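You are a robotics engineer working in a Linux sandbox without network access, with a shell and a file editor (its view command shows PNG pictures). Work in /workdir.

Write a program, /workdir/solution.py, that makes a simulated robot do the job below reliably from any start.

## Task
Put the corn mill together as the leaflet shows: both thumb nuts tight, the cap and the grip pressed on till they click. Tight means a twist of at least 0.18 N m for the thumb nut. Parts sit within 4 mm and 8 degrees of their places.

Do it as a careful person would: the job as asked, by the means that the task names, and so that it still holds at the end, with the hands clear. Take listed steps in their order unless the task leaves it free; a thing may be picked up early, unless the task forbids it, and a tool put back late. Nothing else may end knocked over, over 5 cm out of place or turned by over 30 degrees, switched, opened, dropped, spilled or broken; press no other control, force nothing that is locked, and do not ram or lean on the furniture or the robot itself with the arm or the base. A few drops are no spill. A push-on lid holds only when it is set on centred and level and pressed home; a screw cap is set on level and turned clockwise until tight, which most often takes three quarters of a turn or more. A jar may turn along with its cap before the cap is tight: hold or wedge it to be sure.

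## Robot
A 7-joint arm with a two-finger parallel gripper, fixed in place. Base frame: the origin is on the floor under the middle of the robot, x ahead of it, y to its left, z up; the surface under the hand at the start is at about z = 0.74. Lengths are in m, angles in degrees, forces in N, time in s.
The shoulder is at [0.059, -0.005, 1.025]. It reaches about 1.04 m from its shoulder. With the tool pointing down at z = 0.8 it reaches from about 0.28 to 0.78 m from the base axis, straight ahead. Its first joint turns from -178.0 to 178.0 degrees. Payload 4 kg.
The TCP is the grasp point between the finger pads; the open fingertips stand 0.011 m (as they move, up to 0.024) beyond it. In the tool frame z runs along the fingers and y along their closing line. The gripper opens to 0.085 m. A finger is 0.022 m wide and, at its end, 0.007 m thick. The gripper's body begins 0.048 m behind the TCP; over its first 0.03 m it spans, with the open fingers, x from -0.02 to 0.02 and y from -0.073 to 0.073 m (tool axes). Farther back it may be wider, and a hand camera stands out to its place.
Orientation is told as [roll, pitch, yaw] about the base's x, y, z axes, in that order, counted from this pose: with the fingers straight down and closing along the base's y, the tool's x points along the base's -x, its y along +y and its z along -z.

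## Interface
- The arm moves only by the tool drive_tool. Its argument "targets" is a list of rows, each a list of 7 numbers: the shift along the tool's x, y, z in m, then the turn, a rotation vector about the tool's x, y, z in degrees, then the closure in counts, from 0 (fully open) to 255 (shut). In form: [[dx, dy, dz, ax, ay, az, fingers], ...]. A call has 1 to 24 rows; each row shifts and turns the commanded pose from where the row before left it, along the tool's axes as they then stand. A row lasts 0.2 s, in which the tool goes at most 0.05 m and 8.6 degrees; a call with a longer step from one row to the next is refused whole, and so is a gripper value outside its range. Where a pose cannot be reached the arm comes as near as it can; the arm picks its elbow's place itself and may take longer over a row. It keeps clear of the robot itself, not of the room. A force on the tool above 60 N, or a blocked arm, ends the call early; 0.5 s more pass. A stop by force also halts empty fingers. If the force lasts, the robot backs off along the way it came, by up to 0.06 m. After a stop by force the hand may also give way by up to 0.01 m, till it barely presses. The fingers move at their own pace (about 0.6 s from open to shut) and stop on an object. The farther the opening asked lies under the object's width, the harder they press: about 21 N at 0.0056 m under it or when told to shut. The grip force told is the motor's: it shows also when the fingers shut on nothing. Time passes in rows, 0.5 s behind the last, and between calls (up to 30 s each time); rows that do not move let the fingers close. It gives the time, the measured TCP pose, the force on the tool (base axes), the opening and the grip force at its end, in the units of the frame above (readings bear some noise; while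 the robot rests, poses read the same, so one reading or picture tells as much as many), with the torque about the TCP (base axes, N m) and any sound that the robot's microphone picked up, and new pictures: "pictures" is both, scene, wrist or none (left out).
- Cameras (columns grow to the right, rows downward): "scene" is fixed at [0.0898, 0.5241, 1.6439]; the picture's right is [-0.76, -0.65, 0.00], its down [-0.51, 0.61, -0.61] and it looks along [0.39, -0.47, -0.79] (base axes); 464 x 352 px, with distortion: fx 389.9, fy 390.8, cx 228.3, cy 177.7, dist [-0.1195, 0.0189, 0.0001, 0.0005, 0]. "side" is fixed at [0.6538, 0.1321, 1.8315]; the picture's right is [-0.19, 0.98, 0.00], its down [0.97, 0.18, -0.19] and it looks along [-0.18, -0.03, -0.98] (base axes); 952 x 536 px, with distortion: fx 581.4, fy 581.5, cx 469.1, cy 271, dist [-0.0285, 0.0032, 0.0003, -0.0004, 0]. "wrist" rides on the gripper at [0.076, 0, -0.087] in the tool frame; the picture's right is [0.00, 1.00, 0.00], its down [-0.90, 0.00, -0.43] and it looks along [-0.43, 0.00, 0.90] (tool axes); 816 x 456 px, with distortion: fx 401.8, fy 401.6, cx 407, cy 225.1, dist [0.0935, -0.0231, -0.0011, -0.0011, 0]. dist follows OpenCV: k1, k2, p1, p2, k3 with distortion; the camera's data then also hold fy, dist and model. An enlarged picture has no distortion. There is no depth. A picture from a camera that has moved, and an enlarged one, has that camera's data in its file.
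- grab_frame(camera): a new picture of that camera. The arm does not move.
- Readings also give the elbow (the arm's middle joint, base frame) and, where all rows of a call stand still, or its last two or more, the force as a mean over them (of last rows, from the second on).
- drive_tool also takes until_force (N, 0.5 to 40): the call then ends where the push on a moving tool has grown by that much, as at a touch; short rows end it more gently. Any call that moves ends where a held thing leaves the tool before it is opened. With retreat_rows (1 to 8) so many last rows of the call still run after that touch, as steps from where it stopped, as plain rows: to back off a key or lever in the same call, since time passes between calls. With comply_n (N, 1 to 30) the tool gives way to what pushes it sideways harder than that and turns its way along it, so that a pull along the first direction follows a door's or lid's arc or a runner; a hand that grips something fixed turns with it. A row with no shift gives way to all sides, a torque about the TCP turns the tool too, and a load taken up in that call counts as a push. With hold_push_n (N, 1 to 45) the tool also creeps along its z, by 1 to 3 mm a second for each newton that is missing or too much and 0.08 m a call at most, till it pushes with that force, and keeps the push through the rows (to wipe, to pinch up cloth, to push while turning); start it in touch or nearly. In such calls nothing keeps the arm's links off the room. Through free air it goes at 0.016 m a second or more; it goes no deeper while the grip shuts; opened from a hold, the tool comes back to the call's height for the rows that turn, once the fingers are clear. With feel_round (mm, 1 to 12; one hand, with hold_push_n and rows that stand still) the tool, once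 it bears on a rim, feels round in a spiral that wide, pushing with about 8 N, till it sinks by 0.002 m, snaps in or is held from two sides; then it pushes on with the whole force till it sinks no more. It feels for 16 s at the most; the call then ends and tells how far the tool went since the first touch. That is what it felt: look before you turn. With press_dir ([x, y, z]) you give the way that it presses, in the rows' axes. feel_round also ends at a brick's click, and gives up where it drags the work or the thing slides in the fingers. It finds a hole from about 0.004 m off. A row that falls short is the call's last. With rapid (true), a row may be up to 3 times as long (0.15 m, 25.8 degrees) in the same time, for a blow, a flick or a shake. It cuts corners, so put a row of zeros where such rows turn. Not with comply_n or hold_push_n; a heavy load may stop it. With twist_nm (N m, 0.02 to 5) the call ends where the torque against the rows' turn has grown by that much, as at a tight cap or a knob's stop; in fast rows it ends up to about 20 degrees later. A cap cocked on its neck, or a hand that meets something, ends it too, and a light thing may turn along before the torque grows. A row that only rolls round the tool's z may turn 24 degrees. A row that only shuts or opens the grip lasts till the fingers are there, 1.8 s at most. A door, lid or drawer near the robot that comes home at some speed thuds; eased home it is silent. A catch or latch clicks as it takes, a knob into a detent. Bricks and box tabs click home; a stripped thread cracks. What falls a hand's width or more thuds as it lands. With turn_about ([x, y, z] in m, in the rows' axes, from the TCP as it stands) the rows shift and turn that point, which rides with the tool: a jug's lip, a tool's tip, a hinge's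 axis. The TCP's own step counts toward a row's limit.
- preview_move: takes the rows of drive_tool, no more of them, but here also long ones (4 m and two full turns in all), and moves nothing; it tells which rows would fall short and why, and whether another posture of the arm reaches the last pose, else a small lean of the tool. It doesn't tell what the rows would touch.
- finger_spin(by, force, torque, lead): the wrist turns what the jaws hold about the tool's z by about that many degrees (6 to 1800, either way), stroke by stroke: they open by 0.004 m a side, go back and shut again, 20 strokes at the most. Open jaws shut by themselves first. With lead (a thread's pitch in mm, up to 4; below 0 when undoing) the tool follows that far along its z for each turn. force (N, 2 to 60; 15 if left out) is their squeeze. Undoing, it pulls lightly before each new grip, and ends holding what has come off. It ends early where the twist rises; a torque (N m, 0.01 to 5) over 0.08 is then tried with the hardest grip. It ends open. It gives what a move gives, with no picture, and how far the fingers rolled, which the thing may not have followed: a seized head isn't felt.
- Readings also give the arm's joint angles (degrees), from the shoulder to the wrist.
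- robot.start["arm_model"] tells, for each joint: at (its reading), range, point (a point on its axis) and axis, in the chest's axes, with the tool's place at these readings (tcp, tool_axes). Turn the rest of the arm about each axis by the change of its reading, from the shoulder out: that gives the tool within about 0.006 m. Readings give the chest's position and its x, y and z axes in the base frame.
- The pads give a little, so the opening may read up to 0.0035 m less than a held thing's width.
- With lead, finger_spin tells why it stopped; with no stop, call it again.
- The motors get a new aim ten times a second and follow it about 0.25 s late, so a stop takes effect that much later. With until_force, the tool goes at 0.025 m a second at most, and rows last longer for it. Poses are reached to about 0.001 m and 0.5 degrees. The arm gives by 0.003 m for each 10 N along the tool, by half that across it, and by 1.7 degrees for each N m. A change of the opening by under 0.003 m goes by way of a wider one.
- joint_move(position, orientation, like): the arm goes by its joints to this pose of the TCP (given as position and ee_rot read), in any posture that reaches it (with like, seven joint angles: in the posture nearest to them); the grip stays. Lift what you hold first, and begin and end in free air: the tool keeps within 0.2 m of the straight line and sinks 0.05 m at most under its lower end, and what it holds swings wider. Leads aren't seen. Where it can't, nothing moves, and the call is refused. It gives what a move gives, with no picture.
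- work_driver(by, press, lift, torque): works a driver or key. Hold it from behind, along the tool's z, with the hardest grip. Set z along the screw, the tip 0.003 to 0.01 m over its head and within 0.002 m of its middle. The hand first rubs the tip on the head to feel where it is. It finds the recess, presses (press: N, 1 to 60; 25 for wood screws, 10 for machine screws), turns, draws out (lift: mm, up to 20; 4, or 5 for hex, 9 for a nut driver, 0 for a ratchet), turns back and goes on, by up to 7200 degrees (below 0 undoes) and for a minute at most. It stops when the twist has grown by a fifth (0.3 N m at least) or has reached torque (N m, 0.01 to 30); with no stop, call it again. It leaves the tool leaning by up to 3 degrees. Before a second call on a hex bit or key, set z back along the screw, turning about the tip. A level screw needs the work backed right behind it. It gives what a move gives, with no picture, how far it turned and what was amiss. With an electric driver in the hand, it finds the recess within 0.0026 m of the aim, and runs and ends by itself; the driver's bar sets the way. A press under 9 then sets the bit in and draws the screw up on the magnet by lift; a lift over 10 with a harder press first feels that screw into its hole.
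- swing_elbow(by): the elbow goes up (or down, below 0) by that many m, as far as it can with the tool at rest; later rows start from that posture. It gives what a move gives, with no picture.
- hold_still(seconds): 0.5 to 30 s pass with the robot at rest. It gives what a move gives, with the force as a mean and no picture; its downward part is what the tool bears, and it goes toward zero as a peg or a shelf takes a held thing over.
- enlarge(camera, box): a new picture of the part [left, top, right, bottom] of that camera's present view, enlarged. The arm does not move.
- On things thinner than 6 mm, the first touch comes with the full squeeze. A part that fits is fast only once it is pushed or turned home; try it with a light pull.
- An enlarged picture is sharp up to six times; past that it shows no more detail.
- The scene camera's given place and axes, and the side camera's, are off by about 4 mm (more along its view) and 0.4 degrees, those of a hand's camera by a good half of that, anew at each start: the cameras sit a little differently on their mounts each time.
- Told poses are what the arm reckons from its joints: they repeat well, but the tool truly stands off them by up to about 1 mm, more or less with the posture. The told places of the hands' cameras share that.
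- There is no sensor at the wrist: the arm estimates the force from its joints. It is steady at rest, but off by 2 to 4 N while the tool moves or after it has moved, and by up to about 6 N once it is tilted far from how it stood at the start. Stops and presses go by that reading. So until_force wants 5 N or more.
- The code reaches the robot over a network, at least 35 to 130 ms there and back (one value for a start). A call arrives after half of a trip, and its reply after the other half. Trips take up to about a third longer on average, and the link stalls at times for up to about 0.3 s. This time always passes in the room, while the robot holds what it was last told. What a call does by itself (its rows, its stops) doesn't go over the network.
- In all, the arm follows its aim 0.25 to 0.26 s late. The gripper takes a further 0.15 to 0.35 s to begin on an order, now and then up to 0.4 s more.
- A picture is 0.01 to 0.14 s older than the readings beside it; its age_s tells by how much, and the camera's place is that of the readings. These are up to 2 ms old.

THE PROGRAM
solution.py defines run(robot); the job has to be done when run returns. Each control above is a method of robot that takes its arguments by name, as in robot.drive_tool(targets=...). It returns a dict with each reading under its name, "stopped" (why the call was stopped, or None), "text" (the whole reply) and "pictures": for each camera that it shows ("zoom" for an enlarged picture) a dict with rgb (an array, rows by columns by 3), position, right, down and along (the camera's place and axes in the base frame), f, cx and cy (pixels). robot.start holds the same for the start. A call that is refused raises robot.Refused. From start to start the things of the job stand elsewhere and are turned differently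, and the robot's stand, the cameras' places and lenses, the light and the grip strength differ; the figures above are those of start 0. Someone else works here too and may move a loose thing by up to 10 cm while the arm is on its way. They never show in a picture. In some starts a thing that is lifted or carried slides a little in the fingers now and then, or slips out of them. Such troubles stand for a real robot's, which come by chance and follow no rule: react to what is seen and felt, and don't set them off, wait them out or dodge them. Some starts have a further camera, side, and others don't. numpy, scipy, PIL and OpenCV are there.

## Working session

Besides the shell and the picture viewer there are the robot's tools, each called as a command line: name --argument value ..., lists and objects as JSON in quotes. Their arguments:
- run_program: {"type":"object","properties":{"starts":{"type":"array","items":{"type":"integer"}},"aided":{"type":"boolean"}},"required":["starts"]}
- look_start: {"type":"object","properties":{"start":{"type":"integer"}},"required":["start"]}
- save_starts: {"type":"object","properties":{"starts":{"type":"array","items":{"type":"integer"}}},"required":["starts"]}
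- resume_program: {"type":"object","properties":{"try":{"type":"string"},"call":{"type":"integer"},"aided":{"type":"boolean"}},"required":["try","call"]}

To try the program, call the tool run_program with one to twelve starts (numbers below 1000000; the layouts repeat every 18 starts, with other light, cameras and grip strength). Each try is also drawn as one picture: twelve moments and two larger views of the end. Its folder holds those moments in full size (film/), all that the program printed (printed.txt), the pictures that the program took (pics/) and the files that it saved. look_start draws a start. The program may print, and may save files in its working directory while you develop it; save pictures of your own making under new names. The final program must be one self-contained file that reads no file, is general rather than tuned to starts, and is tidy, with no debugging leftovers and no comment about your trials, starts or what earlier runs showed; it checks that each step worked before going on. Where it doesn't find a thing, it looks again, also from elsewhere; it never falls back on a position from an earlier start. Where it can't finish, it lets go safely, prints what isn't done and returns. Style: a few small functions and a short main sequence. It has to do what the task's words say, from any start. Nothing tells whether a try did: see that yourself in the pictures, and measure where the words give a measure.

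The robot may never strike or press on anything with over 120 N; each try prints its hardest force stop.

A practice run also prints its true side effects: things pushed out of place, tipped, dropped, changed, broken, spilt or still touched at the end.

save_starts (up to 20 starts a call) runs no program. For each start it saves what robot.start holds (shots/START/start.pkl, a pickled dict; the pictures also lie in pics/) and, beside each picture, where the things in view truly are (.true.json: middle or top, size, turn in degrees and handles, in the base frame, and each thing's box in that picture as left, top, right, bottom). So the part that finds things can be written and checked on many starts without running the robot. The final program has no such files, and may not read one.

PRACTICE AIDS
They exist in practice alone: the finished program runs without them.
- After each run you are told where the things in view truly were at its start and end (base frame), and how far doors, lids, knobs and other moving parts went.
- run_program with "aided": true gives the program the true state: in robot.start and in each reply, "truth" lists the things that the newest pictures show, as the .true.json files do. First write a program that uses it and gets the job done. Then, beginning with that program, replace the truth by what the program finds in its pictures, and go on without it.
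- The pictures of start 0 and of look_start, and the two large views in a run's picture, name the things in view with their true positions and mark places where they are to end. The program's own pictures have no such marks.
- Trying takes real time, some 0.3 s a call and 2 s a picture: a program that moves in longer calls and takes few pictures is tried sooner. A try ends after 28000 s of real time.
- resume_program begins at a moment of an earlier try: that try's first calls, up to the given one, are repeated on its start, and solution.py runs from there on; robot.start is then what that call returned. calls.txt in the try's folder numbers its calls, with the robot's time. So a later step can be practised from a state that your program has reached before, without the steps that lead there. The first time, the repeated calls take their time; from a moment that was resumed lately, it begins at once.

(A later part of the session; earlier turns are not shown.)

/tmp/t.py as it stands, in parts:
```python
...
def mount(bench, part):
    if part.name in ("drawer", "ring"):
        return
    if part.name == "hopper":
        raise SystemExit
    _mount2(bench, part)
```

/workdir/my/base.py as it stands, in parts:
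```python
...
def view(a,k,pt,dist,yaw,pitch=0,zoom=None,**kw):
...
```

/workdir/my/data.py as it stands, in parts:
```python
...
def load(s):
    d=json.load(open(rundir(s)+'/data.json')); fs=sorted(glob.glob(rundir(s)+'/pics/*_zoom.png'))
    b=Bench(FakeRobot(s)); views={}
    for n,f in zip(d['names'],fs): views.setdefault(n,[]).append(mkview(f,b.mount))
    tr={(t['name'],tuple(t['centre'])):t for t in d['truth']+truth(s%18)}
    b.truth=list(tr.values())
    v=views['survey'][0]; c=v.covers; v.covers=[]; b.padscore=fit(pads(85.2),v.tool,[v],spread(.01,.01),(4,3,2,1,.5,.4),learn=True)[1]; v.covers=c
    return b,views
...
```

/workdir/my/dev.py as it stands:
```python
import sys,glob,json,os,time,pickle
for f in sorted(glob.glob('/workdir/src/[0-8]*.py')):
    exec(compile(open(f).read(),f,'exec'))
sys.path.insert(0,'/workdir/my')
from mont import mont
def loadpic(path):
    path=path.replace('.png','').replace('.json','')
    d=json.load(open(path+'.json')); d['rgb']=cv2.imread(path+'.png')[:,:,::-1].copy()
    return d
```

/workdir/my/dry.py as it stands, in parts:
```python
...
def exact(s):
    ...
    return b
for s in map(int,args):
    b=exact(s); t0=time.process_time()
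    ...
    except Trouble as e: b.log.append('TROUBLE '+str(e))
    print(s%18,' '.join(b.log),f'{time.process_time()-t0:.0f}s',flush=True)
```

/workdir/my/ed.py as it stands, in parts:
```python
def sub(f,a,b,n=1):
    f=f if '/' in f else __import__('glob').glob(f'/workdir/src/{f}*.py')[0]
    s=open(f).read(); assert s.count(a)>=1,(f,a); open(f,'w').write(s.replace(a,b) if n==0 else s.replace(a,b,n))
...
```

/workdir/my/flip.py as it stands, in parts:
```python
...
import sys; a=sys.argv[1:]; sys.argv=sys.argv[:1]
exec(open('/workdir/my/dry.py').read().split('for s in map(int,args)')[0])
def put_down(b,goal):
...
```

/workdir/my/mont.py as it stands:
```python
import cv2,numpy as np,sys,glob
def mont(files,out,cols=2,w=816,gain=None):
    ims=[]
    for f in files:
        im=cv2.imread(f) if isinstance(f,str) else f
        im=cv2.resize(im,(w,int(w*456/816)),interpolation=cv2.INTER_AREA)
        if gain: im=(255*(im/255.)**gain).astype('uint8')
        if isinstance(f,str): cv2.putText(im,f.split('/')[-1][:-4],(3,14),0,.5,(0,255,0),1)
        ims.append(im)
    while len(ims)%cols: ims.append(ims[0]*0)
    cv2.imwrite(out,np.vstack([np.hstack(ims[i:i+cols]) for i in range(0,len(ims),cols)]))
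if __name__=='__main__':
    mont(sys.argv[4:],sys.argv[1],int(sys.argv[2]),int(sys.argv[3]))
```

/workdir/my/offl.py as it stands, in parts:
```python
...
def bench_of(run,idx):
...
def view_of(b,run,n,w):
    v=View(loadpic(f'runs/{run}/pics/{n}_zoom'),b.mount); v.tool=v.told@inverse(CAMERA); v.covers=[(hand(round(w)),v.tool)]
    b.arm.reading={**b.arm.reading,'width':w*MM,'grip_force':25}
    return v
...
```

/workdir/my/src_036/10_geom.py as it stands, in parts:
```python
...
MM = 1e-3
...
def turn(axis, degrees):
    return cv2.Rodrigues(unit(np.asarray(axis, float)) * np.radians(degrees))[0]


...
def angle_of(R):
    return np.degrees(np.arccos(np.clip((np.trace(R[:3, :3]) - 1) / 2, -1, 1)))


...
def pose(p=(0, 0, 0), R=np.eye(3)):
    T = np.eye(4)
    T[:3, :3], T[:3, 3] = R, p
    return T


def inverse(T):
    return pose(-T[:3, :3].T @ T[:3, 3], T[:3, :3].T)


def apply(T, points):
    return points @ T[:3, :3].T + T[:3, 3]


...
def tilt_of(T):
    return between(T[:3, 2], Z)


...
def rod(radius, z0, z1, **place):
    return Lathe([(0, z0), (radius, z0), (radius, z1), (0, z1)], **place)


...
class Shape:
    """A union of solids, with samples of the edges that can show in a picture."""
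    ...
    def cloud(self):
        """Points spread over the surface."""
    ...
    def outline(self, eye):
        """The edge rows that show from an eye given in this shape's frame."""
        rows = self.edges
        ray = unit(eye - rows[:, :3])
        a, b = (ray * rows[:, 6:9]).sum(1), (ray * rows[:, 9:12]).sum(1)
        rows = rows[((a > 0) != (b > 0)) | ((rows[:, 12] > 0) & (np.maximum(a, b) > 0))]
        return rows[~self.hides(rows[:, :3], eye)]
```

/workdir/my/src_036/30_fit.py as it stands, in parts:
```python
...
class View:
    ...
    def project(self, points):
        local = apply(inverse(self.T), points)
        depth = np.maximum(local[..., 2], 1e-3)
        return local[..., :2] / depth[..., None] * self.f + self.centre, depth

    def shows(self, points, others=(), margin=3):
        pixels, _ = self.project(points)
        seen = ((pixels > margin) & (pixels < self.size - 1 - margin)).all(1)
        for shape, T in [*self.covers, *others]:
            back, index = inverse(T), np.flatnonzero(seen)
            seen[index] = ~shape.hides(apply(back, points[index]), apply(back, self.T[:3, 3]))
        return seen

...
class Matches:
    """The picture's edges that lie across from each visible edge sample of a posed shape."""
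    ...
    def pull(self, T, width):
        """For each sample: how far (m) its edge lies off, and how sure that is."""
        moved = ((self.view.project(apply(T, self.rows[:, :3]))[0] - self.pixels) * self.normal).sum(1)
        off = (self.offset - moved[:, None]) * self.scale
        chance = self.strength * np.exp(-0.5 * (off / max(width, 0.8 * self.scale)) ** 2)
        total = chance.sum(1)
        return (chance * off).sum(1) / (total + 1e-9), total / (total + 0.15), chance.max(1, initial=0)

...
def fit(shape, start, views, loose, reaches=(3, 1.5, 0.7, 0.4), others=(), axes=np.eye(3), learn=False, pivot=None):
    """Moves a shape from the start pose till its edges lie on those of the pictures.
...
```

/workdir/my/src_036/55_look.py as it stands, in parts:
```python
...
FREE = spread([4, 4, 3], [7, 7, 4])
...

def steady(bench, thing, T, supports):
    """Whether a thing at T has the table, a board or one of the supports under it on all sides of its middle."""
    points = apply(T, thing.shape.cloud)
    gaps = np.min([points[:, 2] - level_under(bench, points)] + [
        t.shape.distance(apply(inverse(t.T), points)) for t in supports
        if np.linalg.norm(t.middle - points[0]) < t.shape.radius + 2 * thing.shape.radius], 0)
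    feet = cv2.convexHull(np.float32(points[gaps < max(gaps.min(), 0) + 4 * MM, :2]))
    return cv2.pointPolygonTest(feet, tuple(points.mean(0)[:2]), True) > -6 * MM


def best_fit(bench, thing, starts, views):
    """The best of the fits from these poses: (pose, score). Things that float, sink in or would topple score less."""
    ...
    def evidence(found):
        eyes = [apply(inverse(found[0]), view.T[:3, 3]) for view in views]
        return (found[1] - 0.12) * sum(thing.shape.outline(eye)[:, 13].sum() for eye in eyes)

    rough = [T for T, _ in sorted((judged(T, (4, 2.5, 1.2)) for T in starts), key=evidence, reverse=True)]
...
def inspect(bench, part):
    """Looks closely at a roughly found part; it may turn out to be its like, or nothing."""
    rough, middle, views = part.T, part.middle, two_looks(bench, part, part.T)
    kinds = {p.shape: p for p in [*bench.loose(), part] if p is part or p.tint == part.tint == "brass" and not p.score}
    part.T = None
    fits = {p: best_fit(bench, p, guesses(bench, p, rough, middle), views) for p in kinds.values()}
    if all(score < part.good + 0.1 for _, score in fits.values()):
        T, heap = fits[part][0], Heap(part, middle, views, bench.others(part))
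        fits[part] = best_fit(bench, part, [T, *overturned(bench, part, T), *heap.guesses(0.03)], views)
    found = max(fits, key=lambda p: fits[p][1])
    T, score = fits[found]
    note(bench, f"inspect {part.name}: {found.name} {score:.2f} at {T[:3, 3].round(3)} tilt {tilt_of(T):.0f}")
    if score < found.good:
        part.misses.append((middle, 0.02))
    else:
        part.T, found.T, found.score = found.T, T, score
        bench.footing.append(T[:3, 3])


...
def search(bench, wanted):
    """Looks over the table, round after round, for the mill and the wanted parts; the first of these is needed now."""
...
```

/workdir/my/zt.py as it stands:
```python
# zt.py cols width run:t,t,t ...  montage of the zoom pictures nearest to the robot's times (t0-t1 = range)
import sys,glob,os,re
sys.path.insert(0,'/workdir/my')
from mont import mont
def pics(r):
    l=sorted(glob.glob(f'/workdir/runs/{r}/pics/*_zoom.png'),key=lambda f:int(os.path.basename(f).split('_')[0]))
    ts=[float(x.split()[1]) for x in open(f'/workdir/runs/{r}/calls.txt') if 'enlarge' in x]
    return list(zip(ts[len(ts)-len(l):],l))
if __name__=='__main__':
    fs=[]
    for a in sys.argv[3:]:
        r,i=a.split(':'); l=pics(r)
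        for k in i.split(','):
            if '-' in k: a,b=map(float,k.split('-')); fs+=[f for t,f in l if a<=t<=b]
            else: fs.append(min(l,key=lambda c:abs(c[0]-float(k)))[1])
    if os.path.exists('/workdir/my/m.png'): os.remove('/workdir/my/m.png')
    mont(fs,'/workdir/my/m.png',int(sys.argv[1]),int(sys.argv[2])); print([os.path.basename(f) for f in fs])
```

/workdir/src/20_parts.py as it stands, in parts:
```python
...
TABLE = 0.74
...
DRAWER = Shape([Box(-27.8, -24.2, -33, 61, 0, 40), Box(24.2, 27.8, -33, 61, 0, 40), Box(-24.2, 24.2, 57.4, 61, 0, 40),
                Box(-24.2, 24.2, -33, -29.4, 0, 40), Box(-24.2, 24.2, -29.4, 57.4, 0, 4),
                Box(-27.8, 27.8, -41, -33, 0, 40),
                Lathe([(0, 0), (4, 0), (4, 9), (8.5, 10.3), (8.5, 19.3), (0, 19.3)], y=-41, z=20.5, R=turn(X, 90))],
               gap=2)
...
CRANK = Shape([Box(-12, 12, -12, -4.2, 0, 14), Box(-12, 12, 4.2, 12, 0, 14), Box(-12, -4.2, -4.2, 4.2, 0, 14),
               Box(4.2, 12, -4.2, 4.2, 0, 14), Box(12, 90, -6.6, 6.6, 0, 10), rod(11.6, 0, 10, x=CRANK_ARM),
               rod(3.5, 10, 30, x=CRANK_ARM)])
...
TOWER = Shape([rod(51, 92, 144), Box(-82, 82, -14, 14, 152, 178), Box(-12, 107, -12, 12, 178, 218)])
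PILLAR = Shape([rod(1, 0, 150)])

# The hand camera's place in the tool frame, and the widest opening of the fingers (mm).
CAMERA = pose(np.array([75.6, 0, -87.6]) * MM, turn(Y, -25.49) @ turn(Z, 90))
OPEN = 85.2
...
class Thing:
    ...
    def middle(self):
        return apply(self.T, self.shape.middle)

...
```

View /workdir/my/m.png

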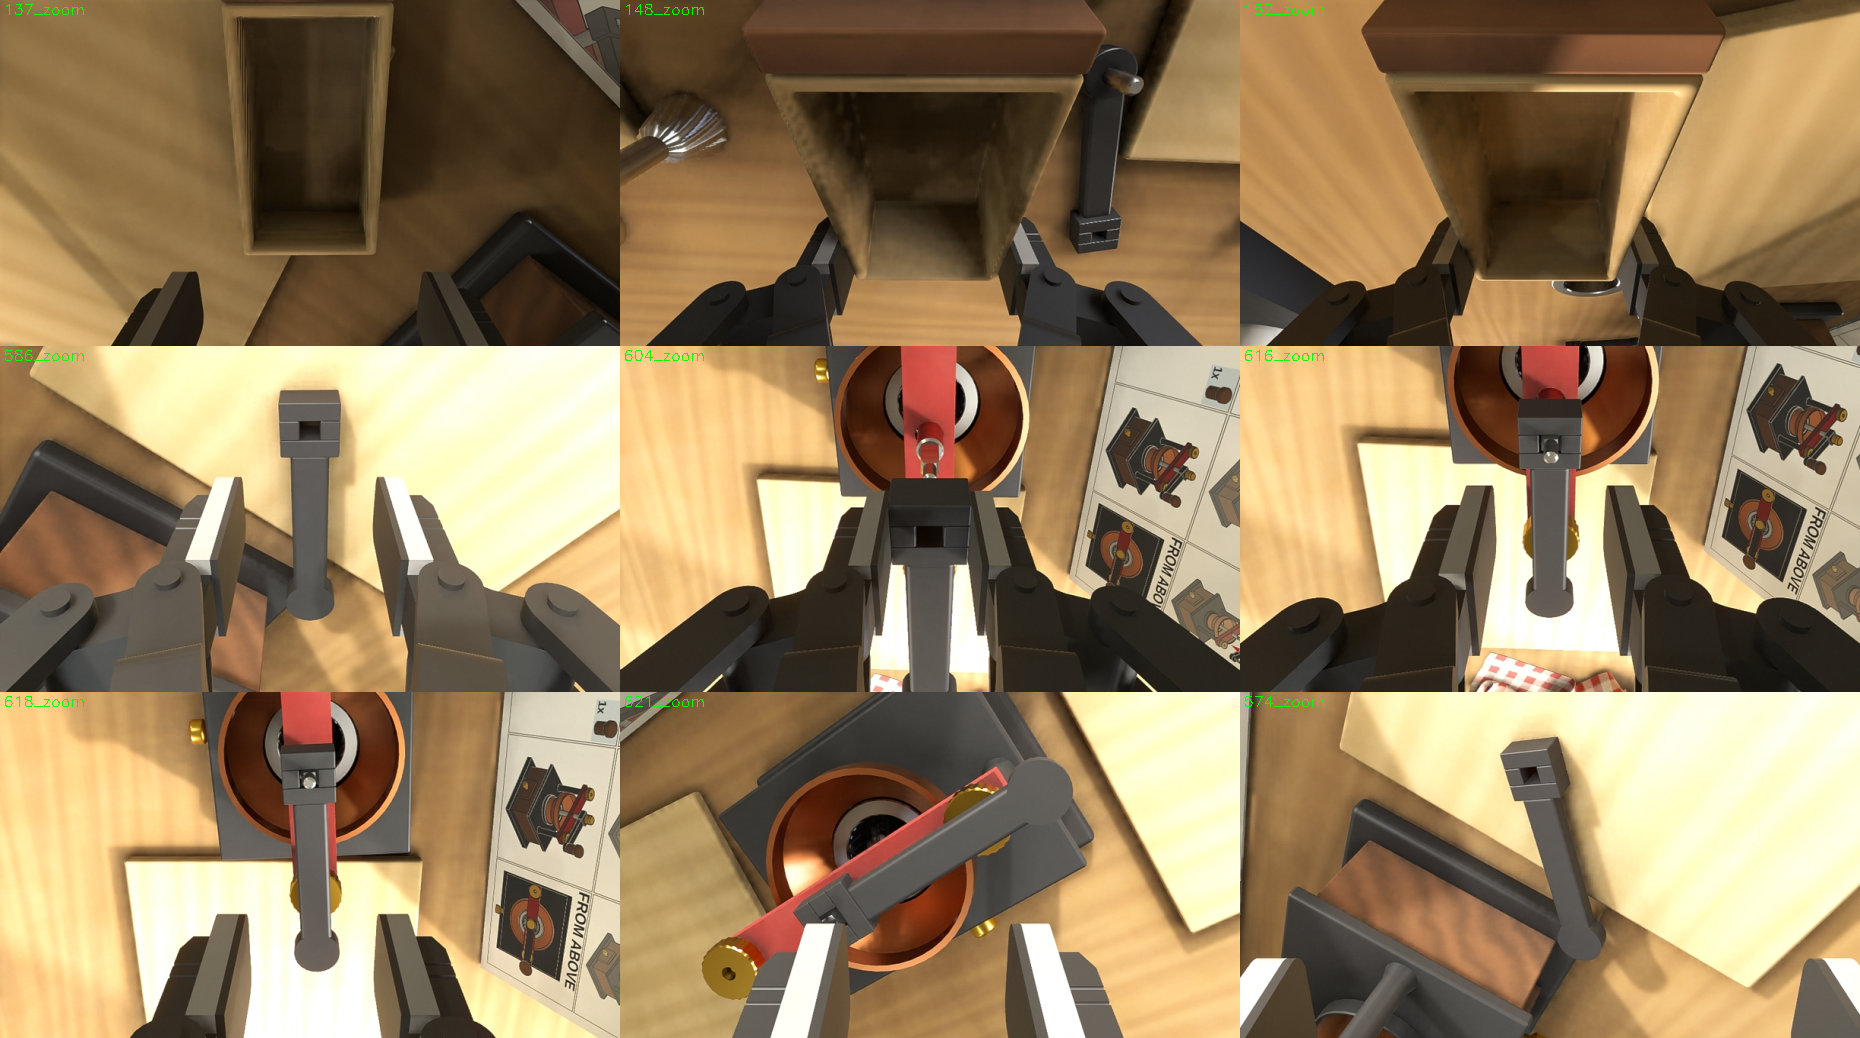

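```bash
cd /workdir; grep -h "inspect drawer" runs/041_start266/log.txt; python3 - <<'EOF'
import glob,re
for f in sorted(glob.glob('runs/0[234]*/log.txt')):
    if int(f[5:8])<24: continue
    s=open(f).read()
    if '== hopper' not in s: continue
    s=s[s.index('== hopper'):]; s=s[:s.index('== bar')] if '== bar' in s else s
    L=[re.sub(r'^\[\d+\]\s+','',l) for l in s.split('\n')]
    if 'felt' in s or 'again' in s:
        print(f[5:-8],' | '.join(re.sub(r'\s+',' ',l.replace('pick hopper cost','p').split(' seen')[0].split('stopped')[0]) for l in L if l.startswith(('pick','felt','down','confirm','again','hold')))[:260])
    else:
        c=[l for l in L if l.startswith('confirm')]; p=[l for l in L if l.startswith('pick')]
        if c: print('   ok',p[-1].split('lean')[1].split()[0],round(sum(float(x)**2 for x in re.search(r'\[(.*)\]',c[-1])[1].split())**.5,1),end=';')
EOF
cat > /tmp/a.py <<'EOF'
exec(open('/workdir/my/offl.py').read().split("if __name__")[0])
from zt import pics
def mirrored(thing, T):
    centre, lengthwise = thing.shape.cloud.mean(0), np.eye(3)[np.ptp(thing.shape.hull, axis=0).argmax()]
    return [T @ pose(centre + share * thing.shape.radius * lengthwise, turn(axis, 180)) @ pose(-centre)
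            for axis in np.eye(3) for share in np.linspace(-0.3, 0.3, 7)]
t266=int(re.match(r'\[(\d+)',[l for l in open('runs/041_start266/log.txt') if 'inspect drawer' in l][0])[1]) if (re:=__import__('re')) else 0
for run,sidx,idx,t1,pos,tilt in (('041_start269',7,7,1151,[0.64,-0.094,0.753],5),):
    b=bench_of(run,sidx); p=b.parts[idx]; p.T=None; b.parts[9].T=None
    vs=[view_of(b,run,os.path.basename(f).split('_')[0],85) for t,f in pics(run) if t<=t1+1][-2:]
    T,sc=best_fit(b,p,[pose(pos,turn(Z,k)) for k in range(0,360,8)],vs); print('up',round(sc,2),T[:3,3].round(3),round(tilt_of(T)))
    t=time.process_time(); F,sc=best_fit(b,p,[T,*mirrored(p,T)],vs); print('mir',round(sc,2),F[:3,3].round(3),round(tilt_of(F)),time.process_time()-t)
    F,sc=best_fit(b,p,mirrored(p,T),vs); print('mir only',round(sc,2),F[:3,3].round(3),round(tilt_of(F)))
EOF
python3 /tmp/a.py; ls runs/041_start266; sed -n 1,16p runs/041_start266/log.txt | cut -c1-110
```

```text
[59] inspect drawer: drawer 0.51 at [0.727 0.224 0.752] tilt 0
   ok 24 0.6;   ok -24 1.2;   ok -24 1.6;   ok 35 1.3;   ok 24 0.4;   ok 24 0.6;   ok 24 1.1;   ok -24 0.7;   ok -24 0.5;   ok 35 0.7;   ok 24 1.3;   ok 24 0.9;   ok -24 0.8;   ok 24 1.0;   ok -24 2.4;026_start108 p 1.1 lean -24 | p 7.5 lean -60 | hold 0.90 0.90 w 3.0 [-4.6 0.2 -1.7] [0.1 7.3 0.6] | down [ 0.3 0.8 -1.4] | p 1.1 lean -24 | hold 0.82 0.82 w 4.4 [ 2.5 0.1 -1.3] [ 0.9 -0. -0.2] | down [ 0.1 -0.3 20.5] | felt [-0. -0.6 18.7] None | hold 0.25 0.81 w 4.1 [-0.7
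   ok 24 0.5;026_start112 p 0.8 lean 24 | hold 0.48 0.85 w 3.1 [ 3.8 0.6 -2.4] [ 1.8 -2.1 -0.3] | down [-0.2 0.3 16.7] | felt [-0.1 -1.5 1.5]  | confirm 0.88 [-2.2 0.9 0.3] 0.3
   ok 24 2.3;   ok -24 1.4;   ok 24 1.2;026_start120 p 1.1 lean 24 | hold 0.90 0.90 w 4.7 [-2.6 0.2 -1.8] [ 1.4 -0.2 0.4] | down [ 0.1 0. 15.6] | felt [-2.1 0.7 0.2] None | confirm 0.94 [1.2 2. 0.2] 0.3
   ok -24 0.9;   ok -24 0.4;   ok 24 1.2;   ok -24 0.4;027_start131 p 0.8 lean 24 | confirm 0.00 [0. 0. 0.] 0.0 | again 0.66 [-0.9 -1.1 0.1] 1.9 | p 1.1 lean 24 | hold 0.47 0.82 w 3.3 [ 3.6 0.7 -1.9] [ 1.7 -0.3 -0.2] | down [ 0.1 -1. 0. ] | confirm 0.82 [-1. -0.1 -0.3] 0.2
027_start133 p 1.1 lean 24 | confirm 0.00 [0. 0. 0.] 0.0 | again 0.66 [-0.2 0.2 0.2] 3.5 | p 0.3 lean 180 | hold 0.78 0.78 w 63.7 [-0. -0. 0.2] [ 0.1 0.3 -0. ] | down [ 0.2 0. -2.1] | p 8.5 lean 180 | hold 0.79 0.79 w 64.8 [-2.2 -0. 3.9] [-0. -0.1 -0. ] | down [ 0.1 0.4 -1
027_start137 p 1.1 lean 24 | confirm 0.58 [ 0.2 -0.4 0. ] 0.0 | p 0.8 lean 24 | confirm 0.51 [ 1.1 -1.1 0.1] 0.1 | p 0.8 lean 24 | hold 0.20 0.81 w 2.4 [-12.3 -0.3 2. ] [-0.5 33. 0.3] | hold 0.87 0.87 w 2.4 [-0. -0.1 3.9] [-0.4 -3.6 -0.1] | down [-0.2 0.8 -0.2] | confirm 0
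027_start140 p 2.2 lean 35 | confirm 0.00 [0. 0. 0.] 0.0 | again 0.65 [-0.5 -0.2 0.1] 3.2 | p 2.1 lean 35 | hold 0.60 0.85 w 6.0 [ 3.8 -0.8 -2.4] [-2.4 -2.2 0. ] | down [-0.2 0.4 1. ] | confirm 0.87 [-0.4 -0.8 0.3] 0.1
   ok -24 0.6;   ok -24 1.5;   ok -24 1.3;   ok -24 1.0;   ok -24 0.5;   ok 35 0.7;028_start152 p 1.1 lean -24 | hold 0.83 0.83 w 4.4 [ 2.5 0.3 -2. ] [ 1.1 -0.5 -0.2] | down [ 0.6 0.1 15.6] | felt [0.4 1.5 0.5]  | confirm 0.89 [ 0.5 0.8 -0.2] 0.2
   ok 24 1.2;028_start154 p 1.1 lean 24 | confirm 0.00 [0. 0. 0.] 0.0 | again 0.50 [-0.8 -0. 1.1] 0.2 | p 1.1 lean -24 | hold 0.48 0.83 w 4.2 [ 3.8 -0.9 -1.3] [-1.4 -0.4 0. ] | down [-0.1 -0.8 1.1] | confirm 0.85 [0.7 0.1 0.5] 0.4
   ok -24 0.2;   ok 24 0.3;   ok -24 0.9;   ok 24 0.8;   ok 24 1.7;   ok 24 0.4;   ok -24 0.5;   ok -24 0.5;036_start220 p 0.8 lean 24 | hold 0.85 0.85 w 2.7 [ 3.2 0.2 -1.5] [ 0.1 -1.6 -0.3] | down [-0.2 -0.9 16. ] | felt [0. 1.9 0.7]  | confirm 0.89 [-3. -0.1 0.1] 0.6 | again 0.90 [-2.3 0.5 0.5] 3.4
036_start221 p 0.8 lean -24 | hold 0.80 0.80 w 5.7 [ 3. -0.3 -1. ] [ 0.1 -0.8 0.2] | down [ 0.6 -0.2 15.9] | felt [0.5 1. 0.5]  | confirm 0.85 [ 2.1 -1.2 -0.4] 0.2
   ok 35 1.6;   ok -24 0.7;   ok 24 0.9;   ok -24 1.1;   ok -24 1.2;   ok 24 0.8;   ok -24 1.1;041_start254 p 0.8 lean -24 | hold 0.82 0.82 w 5.6 [ 2.5 0. -0.7] [ 1.1 0.6 -0.3] | down [ 0.3 0.1 15.7] | felt [0.7 0.1 0.7]  | confirm 0.89 [ 0.5 -0.1 0.2] 0.2
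041_start257 p 0.8 lean 24 | hold 0.86 0.86 w 5.6 [ 2.9 -0. -1.1] [-1.1 -0.7 0.2] | down [ 0.1 -0.1 14. ] | felt [ 4.1 -1.5 -1.2] None | confirm 0.86 [-1.3 -4.4 -0.5] 0.8 | again 0.89 [-0.8 -3.9 0.3] 4.4 | confirm 0.55 [-0.8 -0.4 -0. ] 0.2 | confirm 0.88 [-1. 2.6 -0.1] 1.4
041_start259 p 1.1 lean -24 | hold 0.82 0.82 w 5.8 [ 2.8 -0.1 -1.7] [ 0.2 -0.2 0.2] | down [-0.1 -0.8 16.6] | felt [-0.8 2.6 1.6]  | confirm 0.87 [4. 1.3 0.3] 0.1 | again 0.88 [3.8 1.8 0.3] 3.5 | confirm 0.62 [-0.4 -0.9 0. ] 0.7 | p 1.1 lean -24 | hold 0.82 0.82 w 5.8 [ 3.
   ok -24 0.5;   ok -24 0.9;041_start269 p 1.1 lean 24 | hold 0.89 0.89 w 5.6 [-3.7 -0. -0.9] [1. 2.6 0.2] | down [ 0.6 0.6 16.3] | felt [ 0. -2.9 1.1]  | confirm 0.94 [1.2 1.8 0.2] 0.3
up 0.59 [ 0.64  -0.094  0.753] 5
mir 0.59 [ 0.64  -0.094  0.753] 5 2.3252492140000003
mir only 0.57 [ 0.64  -0.095  0.767] 177
calls.txt
film
film.png
log.txt
pics
printed.txt
solution.py
state0.pkl
[9] == drawer cpu 1 q [17.1, -0.4, -17.5, 90.0, -0.3, 58.1, 0.4]
[47] mill 0.70 at [0.6919 0.0239 0.7396] 92.3 [0, np.float64(0.5)]
[52] inspect spindle: spindle 0.56 at [0.545 0.143 0.74 ] tilt 0
[59] inspect drawer: drawer 0.51 at [0.727 0.224 0.752] tilt 0
[71] inspect hopper: hopper 0.88 at [0.766 0.407 0.747] tilt 12
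[84] inspect ring: ring 0.79 at [0.479 0.237 0.74 ] tilt 0
[100] inspect nut: nut 0.82 at [ 0.522 -0.003  0.74 ] tilt 0
[119] inspect crank: crank 0.71 at [ 0.49  -0.087  0.74 ] tilt 0
[133] inspect cap: cap 0.89 at [ 0.502 -0.192  0.74 ] tilt 0
[150] inspect nut: nut 0.89 at [ 0.623 -0.287  0.752] tilt 0
[161] inspect grip: grip 0.81 at [ 0.701 -0.1    0.752] tilt 0
[173] inspect bar: bar 0.94 at [ 0.73  -0.205  0.752] tilt 0
[173] room: tow 0 blocking ['nut']
[184] pick nut cost 0.1 lean 0 seen 0.81/0.82 [0.1 0.1 0. ]
[198]  hold 0.91 0.91 w 27.5 [-0.4  0.   0.2] [-0.   0.7  0. ]
[206]  down [-0.   0.6  0. ]
```

```bash
cd /workdir; cat > /tmp/e.py <<'EOF'
exec(open('/workdir/my/ed.py').read())
sub('20','''PILLAR = Shape([rod(1, 0, 150)])
''','''PILLAR = Shape([rod(1, 0, 150)])
# The drawer's knob and the crank's pin: without them, these parts look much the same when turned half round.
TELLTALES = {shape: Shape(shape.solids[-1:], gap=1) for shape in (DRAWER, CRANK)}
''')
sub('55','''def steady(bench, thing, T, supports):''','''def half_turned(thing, T):
    """The poses that look much like T: turned half round one of the thing's axes, and shifted along it."""
    centre, lengthwise = thing.shape.cloud.mean(0), np.eye(3)[np.ptp(thing.shape.hull, axis=0).argmax()]
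    return [T @ pose(centre + share * thing.shape.radius * lengthwise, turn(axis, 180)) @ pose(-centre)
            for axis in (X, Y, Z) for share in np.linspace(-0.3, 0.3, 7)]


def telltale(thing, T, views, others):
    """Above zero if a thing's telltale shows where it would at T, below zero if it is missing there."""
    if thing.shape not in TELLTALES:
        return 0
    found = [Matches(view, TELLTALES[thing.shape], T, MM, [*others, (thing.shape, T)]) for view in views]
    return np.mean([m.share * (m.weight @ m.pull(T, 0.7 * MM)[2] / (m.weight.sum() + 1e-9) - 0.3) for m in found])


def steady(bench, thing, T, supports):''')
sub('55','''        eyes = [apply(inverse(found[0]), view.T[:3, 3]) for view in views]
        return (found[1] - 0.12) * sum(thing.shape.outline(eye)[:, 13].sum() for eye in eyes)
''','''        T, score = found
        length = sum(thing.shape.outline(apply(inverse(T), view.T[:3, 3]))[:, 13].sum() for view in views)
        return (score - 0.12 + 0.5 * telltale(thing, T, views, others)) * length
''')
sub('55','''    part.T = None
    fits =''','''    part.T = part.score = None
    fits =''')
sub('55','''    found = max(fits, key=lambda p: fits[p][1])
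''','''    if part.shape in TELLTALES:
        fits[part] = best_fit(bench, part, [fits[part][0], *half_turned(part, fits[part][0])], views)
    found = max(fits, key=lambda p: fits[p][1])
''')
EOF
cat my/ed.py; python3 /tmp/e.py; cat > /tmp/a.py <<'EOF'
import sys; mode=sys.argv[1]; sys.argv=sys.argv[:1]
if mode=='x':
    exec(open('/workdir/my/offl.py').read().split("if __name__")[0])
    from zt import pics
    import re
    cases=[('041_start269',7,7,1151),('041_start266',0,0,59)]
    for f in sorted(glob.glob('runs/0[234]*/log.txt')):
        if int(f[5:8])<25 or not os.path.exists(f[:-7]+'state7.pkl'): continue
        s=open(f).read()
        for m in re.finditer(r'\[(\d+)\] inspect crank',s[s.index('== crank'):]): cases.append((f[5:-8],7,7,int(m[1])))
    for run,sidx,idx,t1 in cases:
        l=[l for l in open(f'runs/{run}/log.txt') if l.startswith(f'[{t1}] inspect')][0]
        pos=[float(x) for x in re.search(r'at \[(.*)\]',l)[1].split()]; tilt=int(l.split()[-1])
        b=bench_of(run,sidx); p=b.parts[idx]; p.T=None
        if run=='041_start269': b.parts[9].T=None
        if b.mill.T is None: b.mill.T=pose([0.6919,0.0239,0.7396],turn(Z,-87.7))
        if run=='041_start266': b.boards[0].T=pose([0.632,0.312,TABLE],turn(Z,-78)); b.mount.T,b.mount.stiff=pickle.load(open('runs/041_start266/state0.pkl','rb'))['mount']
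        vs=[view_of(b,run,os.path.basename(f).split('_')[0],85) for t,f in pics(run) if t<=t1+1][-2:]
        others=b.others(p,*b.boards)
        T,sc=max((fit(p.shape,pose(pos,turn(Z,k)@R),vs,FREE,(4,2,1,.5),others) for k in range(0,360,12) for R in ([turn(X,tilt),turn(X,-tilt)] if tilt>20 else [np.eye(3)])),key=lambda c:c[1])
        F,s2=best_fit(b,p,[T,*half_turned(p,T)],vs)
        print(run,t1,l.split(':')[1].strip(),f'| {sc:.2f} tell {telltale(p,T,vs,others):.2f} -> {s2:.2f} tell {telltale(p,F,vs,others):.2f} turn {angle_of(inverse(T)@F):.0f} tilt {tilt_of(F):.0f}',flush=True)
else:
  exec(open('/workdir/my/dry.py').read().split('for s in map(int,args)')[0])
  for s in range(18,36):
    b=exact(s); _,views=load(s); out=f'{s%18}'; t0=time.process_time()
    for p in (b.parts[0],b.parts[7]):
        vs=[v for v in views.get(p.name,[]) if v.shows(p.middle[None])[0] and np.linalg.norm(v.project(p.middle)[0]-v.centre)<200]
        for v in vs: v.mount=b.mount
        T=p.T; p.T=None; others=b.others(p,*b.boards)
        W,sw=best_fit(b,p,half_turned(p,T),vs)
        F,sc=best_fit(b,p,[T,*half_turned(p,T)],vs); G,_=best_fit(b,p,[W,*half_turned(p,W)],vs); p.T=T
        out+=f" | {p.name[:3]} {sc:.2f} tell {telltale(p,F,vs,others):.2f} turn {angle_of(inverse(T)@F):.0f}; wrong {sw:.2f} tell {telltale(p,W,vs,others):.2f} back {angle_of(inverse(T)@G):.0f}"
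    print(out,f'{time.process_time()-t0:.0f}s',flush=True)
EOF
export OMP_NUM_THREADS=1 OPENBLAS_NUM_THREADS=1; (timeout 280 python3 /tmp/a.py x > my/o1.txt 2>&1 & timeout 280 python3 /tmp/a.py d > my/o2.txt 2>&1; wait); cat my/o1.txt my/o2.txt
```

```text
def sub(f,a,b,n=1):
    f=f if '/' in f else __import__('glob').glob(f'/workdir/src/{f}*.py')[0]
    s=open(f).read(); assert s.count(a)>=1,(f,a); open(f,'w').write(s.replace(a,b) if n==0 else s.replace(a,b,n))
def span(f,a,b,new):
    """replace from the start of a up to (not including) b"""
    f=f if '/' in f else __import__('glob').glob(f'/workdir/src/{f}*.py')[0]
    s=open(f).read(); i=s.index(a); j=s.index(b,i+1) if b else len(s); open(f,'w').write(s[:i]+new+s[j:])
041_start269 1151 crank 0.59 at [ 0.64  -0.094  0.753] tilt 5 | 0.58 tell -0.21 -> 0.57 tell 0.01 turn 179 tilt 177
041_start266 59 drawer 0.51 at [0.727 0.224 0.752] tilt 0 | 0.51 tell -0.18 -> 0.58 tell 0.30 turn 180 tilt 0
026_start109 1019 crank 0.60 at [0.744 0.197 0.742] tilt 11 | 0.59 tell -0.19 -> 0.56 tell 0.00 turn 179 tilt 171
027_start126 1386 crank 0.74 at [ 0.636 -0.017  0.752] tilt 0 | 0.74 tell 0.26 -> 0.74 tell 0.25 turn 1 tilt 0
027_start129 1166 crank 0.63 at [ 0.504 -0.587  0.752] tilt 0 | 0.64 tell 0.26 -> 0.62 tell 0.20 turn 1 tilt 0
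027_start130 1874 crank 0.72 at [ 0.634 -0.103  0.765] tilt 78 | 0.72 tell 0.32 -> 0.72 tell 0.32 turn 0 tilt 78
027_start130 1958 crank 0.60 at [ 0.385 -0.284  0.74 ] tilt 0 | 0.59 tell 0.13 -> 0.60 tell 0.05 turn 1 tilt 4
027_start131 1312 crank 0.72 at [0.669 0.002 0.754] tilt 2 | 0.72 tell 0.24 -> 0.73 tell 0.23 turn 0 tilt 2
027_start131 1387 crank 0.73 at [0.668 0.002 0.754] tilt 2 | 0.72 tell 0.24 -> 0.73 tell 0.24 turn 0 tilt 2
027_start131 1463 crank 0.68 at [ 0.594 -0.131  0.752] tilt 0 | 0.70 tell 0.32 -> 0.68 tell 0.29 turn 2 tilt 0
027_start133 1470 crank 0.68 at [ 0.486 -0.267  0.74 ] tilt 0 | 0.70 tell 0.24 -> 0.68 tell 0.25 turn 2 tilt 0
027_start137 1668 crank 0.78 at [ 0.505 -0.106  0.755] tilt 9 | 0.77 tell 0.26 -> 0.78 tell 0.27 turn 0 tilt 9
027_start137 1749 crank 0.73 at [ 0.495 -0.085  0.753] tilt 11 | 0.73 tell 0.24 -> 0.73 tell 0.25 turn 0 tilt 11
027_start140 1602 crank 0.78 at [ 0.475 -0.085  0.74 ] tilt 0 | 0.78 tell 0.24 -> 0.77 tell 0.26 turn 1 tilt 0
027_start143 1840 crank 0.75 at [ 0.613 -0.041  0.764] tilt 90 | 0.75 tell 0.25 -> 0.76 tell 0.24 turn 0 tilt 90
027_start143 1902 crank 0.75 at [ 0.422 -0.235  0.74 ] tilt 0 | 0.77 tell 0.29 -> 0.75 tell 0.26 turn 1 tilt 0
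028_start153 1129 crank 0.71 at [ 0.619 -0.151  0.752] tilt 0 | 0.74 tell 0.20 -> 0.71 tell 0.22 turn 2 tilt 0
028_start154 1198 crank 0.64 at [ 0.602 -0.027  0.74 ] tilt 0 | 0.66 tell 0.29 -> 0.63 tell 0.26 turn 2 tilt 0
028_start159 1934 crank 0.69 at [ 0.458 -0.208  0.74 ] tilt 0 | 0.70 tell 0.19 -> 0.69 tell 0.20 turn 2 tilt 0
041_start252 1156 crank 0.70 at [ 0.632 -0.222  0.752] tilt 0 | 0.71 tell 0.20 -> 0.70 tell 0.19 turn 1 tilt 0
041_start252 1227 crank 0.69 at [ 0.632 -0.221  0.752] tilt 0 | 0.71 tell 0.20 -> 0.70 tell 0.19 turn 2 tilt 0
041_start254 1786 crank 0.80 at [0.444 0.168 0.752] tilt 90 | 0.81 tell 0.38 -> 0.81 tell 0.38 turn 0 tilt 90
041_start254 1859 crank 0.69 at [0.449 0.248 0.74 ] tilt 0 | 0.67 tell 0.17 -> 0.68 tell 0.14 turn 1 tilt 0
041_start254 1928 crank 0.66 at [0.444 0.247 0.74 ] tilt 0 | 0.69 tell 0.25 -> 0.66 tell 0.30 turn 3 tilt 0
041_start257 1094 crank 0.63 at [ 0.72  -0.202  0.752] tilt 0 | 0.65 tell 0.31 -> 0.63 tell 0.31 turn 3 tilt 0
041_start259 1510 crank 0.77 at [ 0.367 -0.225  0.74 ] tilt 0 | 0.78 tell 0.29 -> 0.77 tell 0.29 turn 1 tilt 0
041_start262 1105 crank 0.74 at [ 0.596 -0.022  0.74 ] tilt 0 | 0.71 tell 0.35 -> 0.72 tell 0.33 turn 1 tilt 4
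041_start269 1151 crank 0.59 at [ 0.64  -0.094  0.753] tilt 5 | 0.58 tell -0.21 -> 0.57 tell 0.01 turn 179 tilt 177
0 | dra 0.69 tell 0.32 turn 0; wrong 0.70 tell 0.29 back 0 | cra 0.65 tell 0.28 turn 0; wrong 0.47 tell -0.00 back 0 16s
1 | dra 0.65 tell 0.27 turn 0; wrong 0.73 tell 0.25 back 0 | cra 0.67 tell 0.31 turn 0; wrong 0.36 tell -0.00 back 0 16s
2 | dra 0.70 tell 0.19 turn 0; wrong 0.65 tell 0.13 back 0 | cra 0.74 tell 0.33 turn 0; wrong 0.43 tell 0.08 back 0 16s
3 | dra 0.62 tell 0.27 turn 0; wrong 0.73 tell 0.17 back 0 | cra 0.70 tell 0.31 turn 0; wrong 0.37 tell -0.00 back 0 15s
4 | dra 0.61 tell 0.34 turn 0; wrong 0.70 tell 0.26 back 0 | cra 0.68 tell 0.27 turn 0; wrong 0.36 tell 0.09 back 0 14s
5 | dra 0.70 tell 0.31 turn 0; wrong 0.66 tell 0.23 back 0 | cra 0.78 tell 0.26 turn 0; wrong 0.45 tell 0.07 back 0 16s
6 | dra 0.53 tell 0.21 turn 0; wrong 0.65 tell 0.21 back 0 | cra 0.75 tell 0.29 turn 0; wrong 0.41 tell -0.06 back 0 15s
7 | dra 0.62 tell 0.32 turn 0; wrong 0.67 tell 0.25 back 0 | cra 0.71 tell 0.22 turn 0; wrong 0.38 tell 0.06 back 0 15s
8 | dra 0.73 tell 0.29 turn 0; wrong 0.73 tell 0.23 back 0 | cra 0.70 tell 0.12 turn 0; wrong 0.38 tell 0.05 back 0 16s
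9 | dra 0.69 tell 0.25 turn 0; wrong 0.71 tell 0.21 back 0 | cra 0.78 tell 0.27 turn 0; wrong 0.55 tell 0.01 back 0 15s
10 | dra 0.63 tell 0.20 turn 0; wrong 0.60 tell 0.12 back 0 | cra 0.76 tell 0.29 turn 0; wrong 0.44 tell 0.11 back 0 14s
11 | dra 0.57 tell 0.22 turn 0; wrong 0.44 tell 0.27 back 0 | cra 0.77 tell 0.22 turn 0; wrong 0.44 tell 0.00 back 0 14s
12 | dra 0.58 tell 0.31 turn 0; wrong 0.72 tell 0.31 back 0 | cra 0.78 tell 0.29 turn 0; wrong 0.48 tell 0.00 back 0 16s
13 | dra 0.50 tell 0.26 turn 0; wrong 0.64 tell 0.24 back 0 | cra 0.58 tell 0.20 turn 0; wrong 0.28 tell -0.00 back 0 14s
14 | dra 0.60 tell 0.33 turn 0; wrong 0.60 tell 0.30 back 0 | cra 0.71 tell 0.24 turn 0; wrong 0.36 tell -0.20 back 0 14s
```

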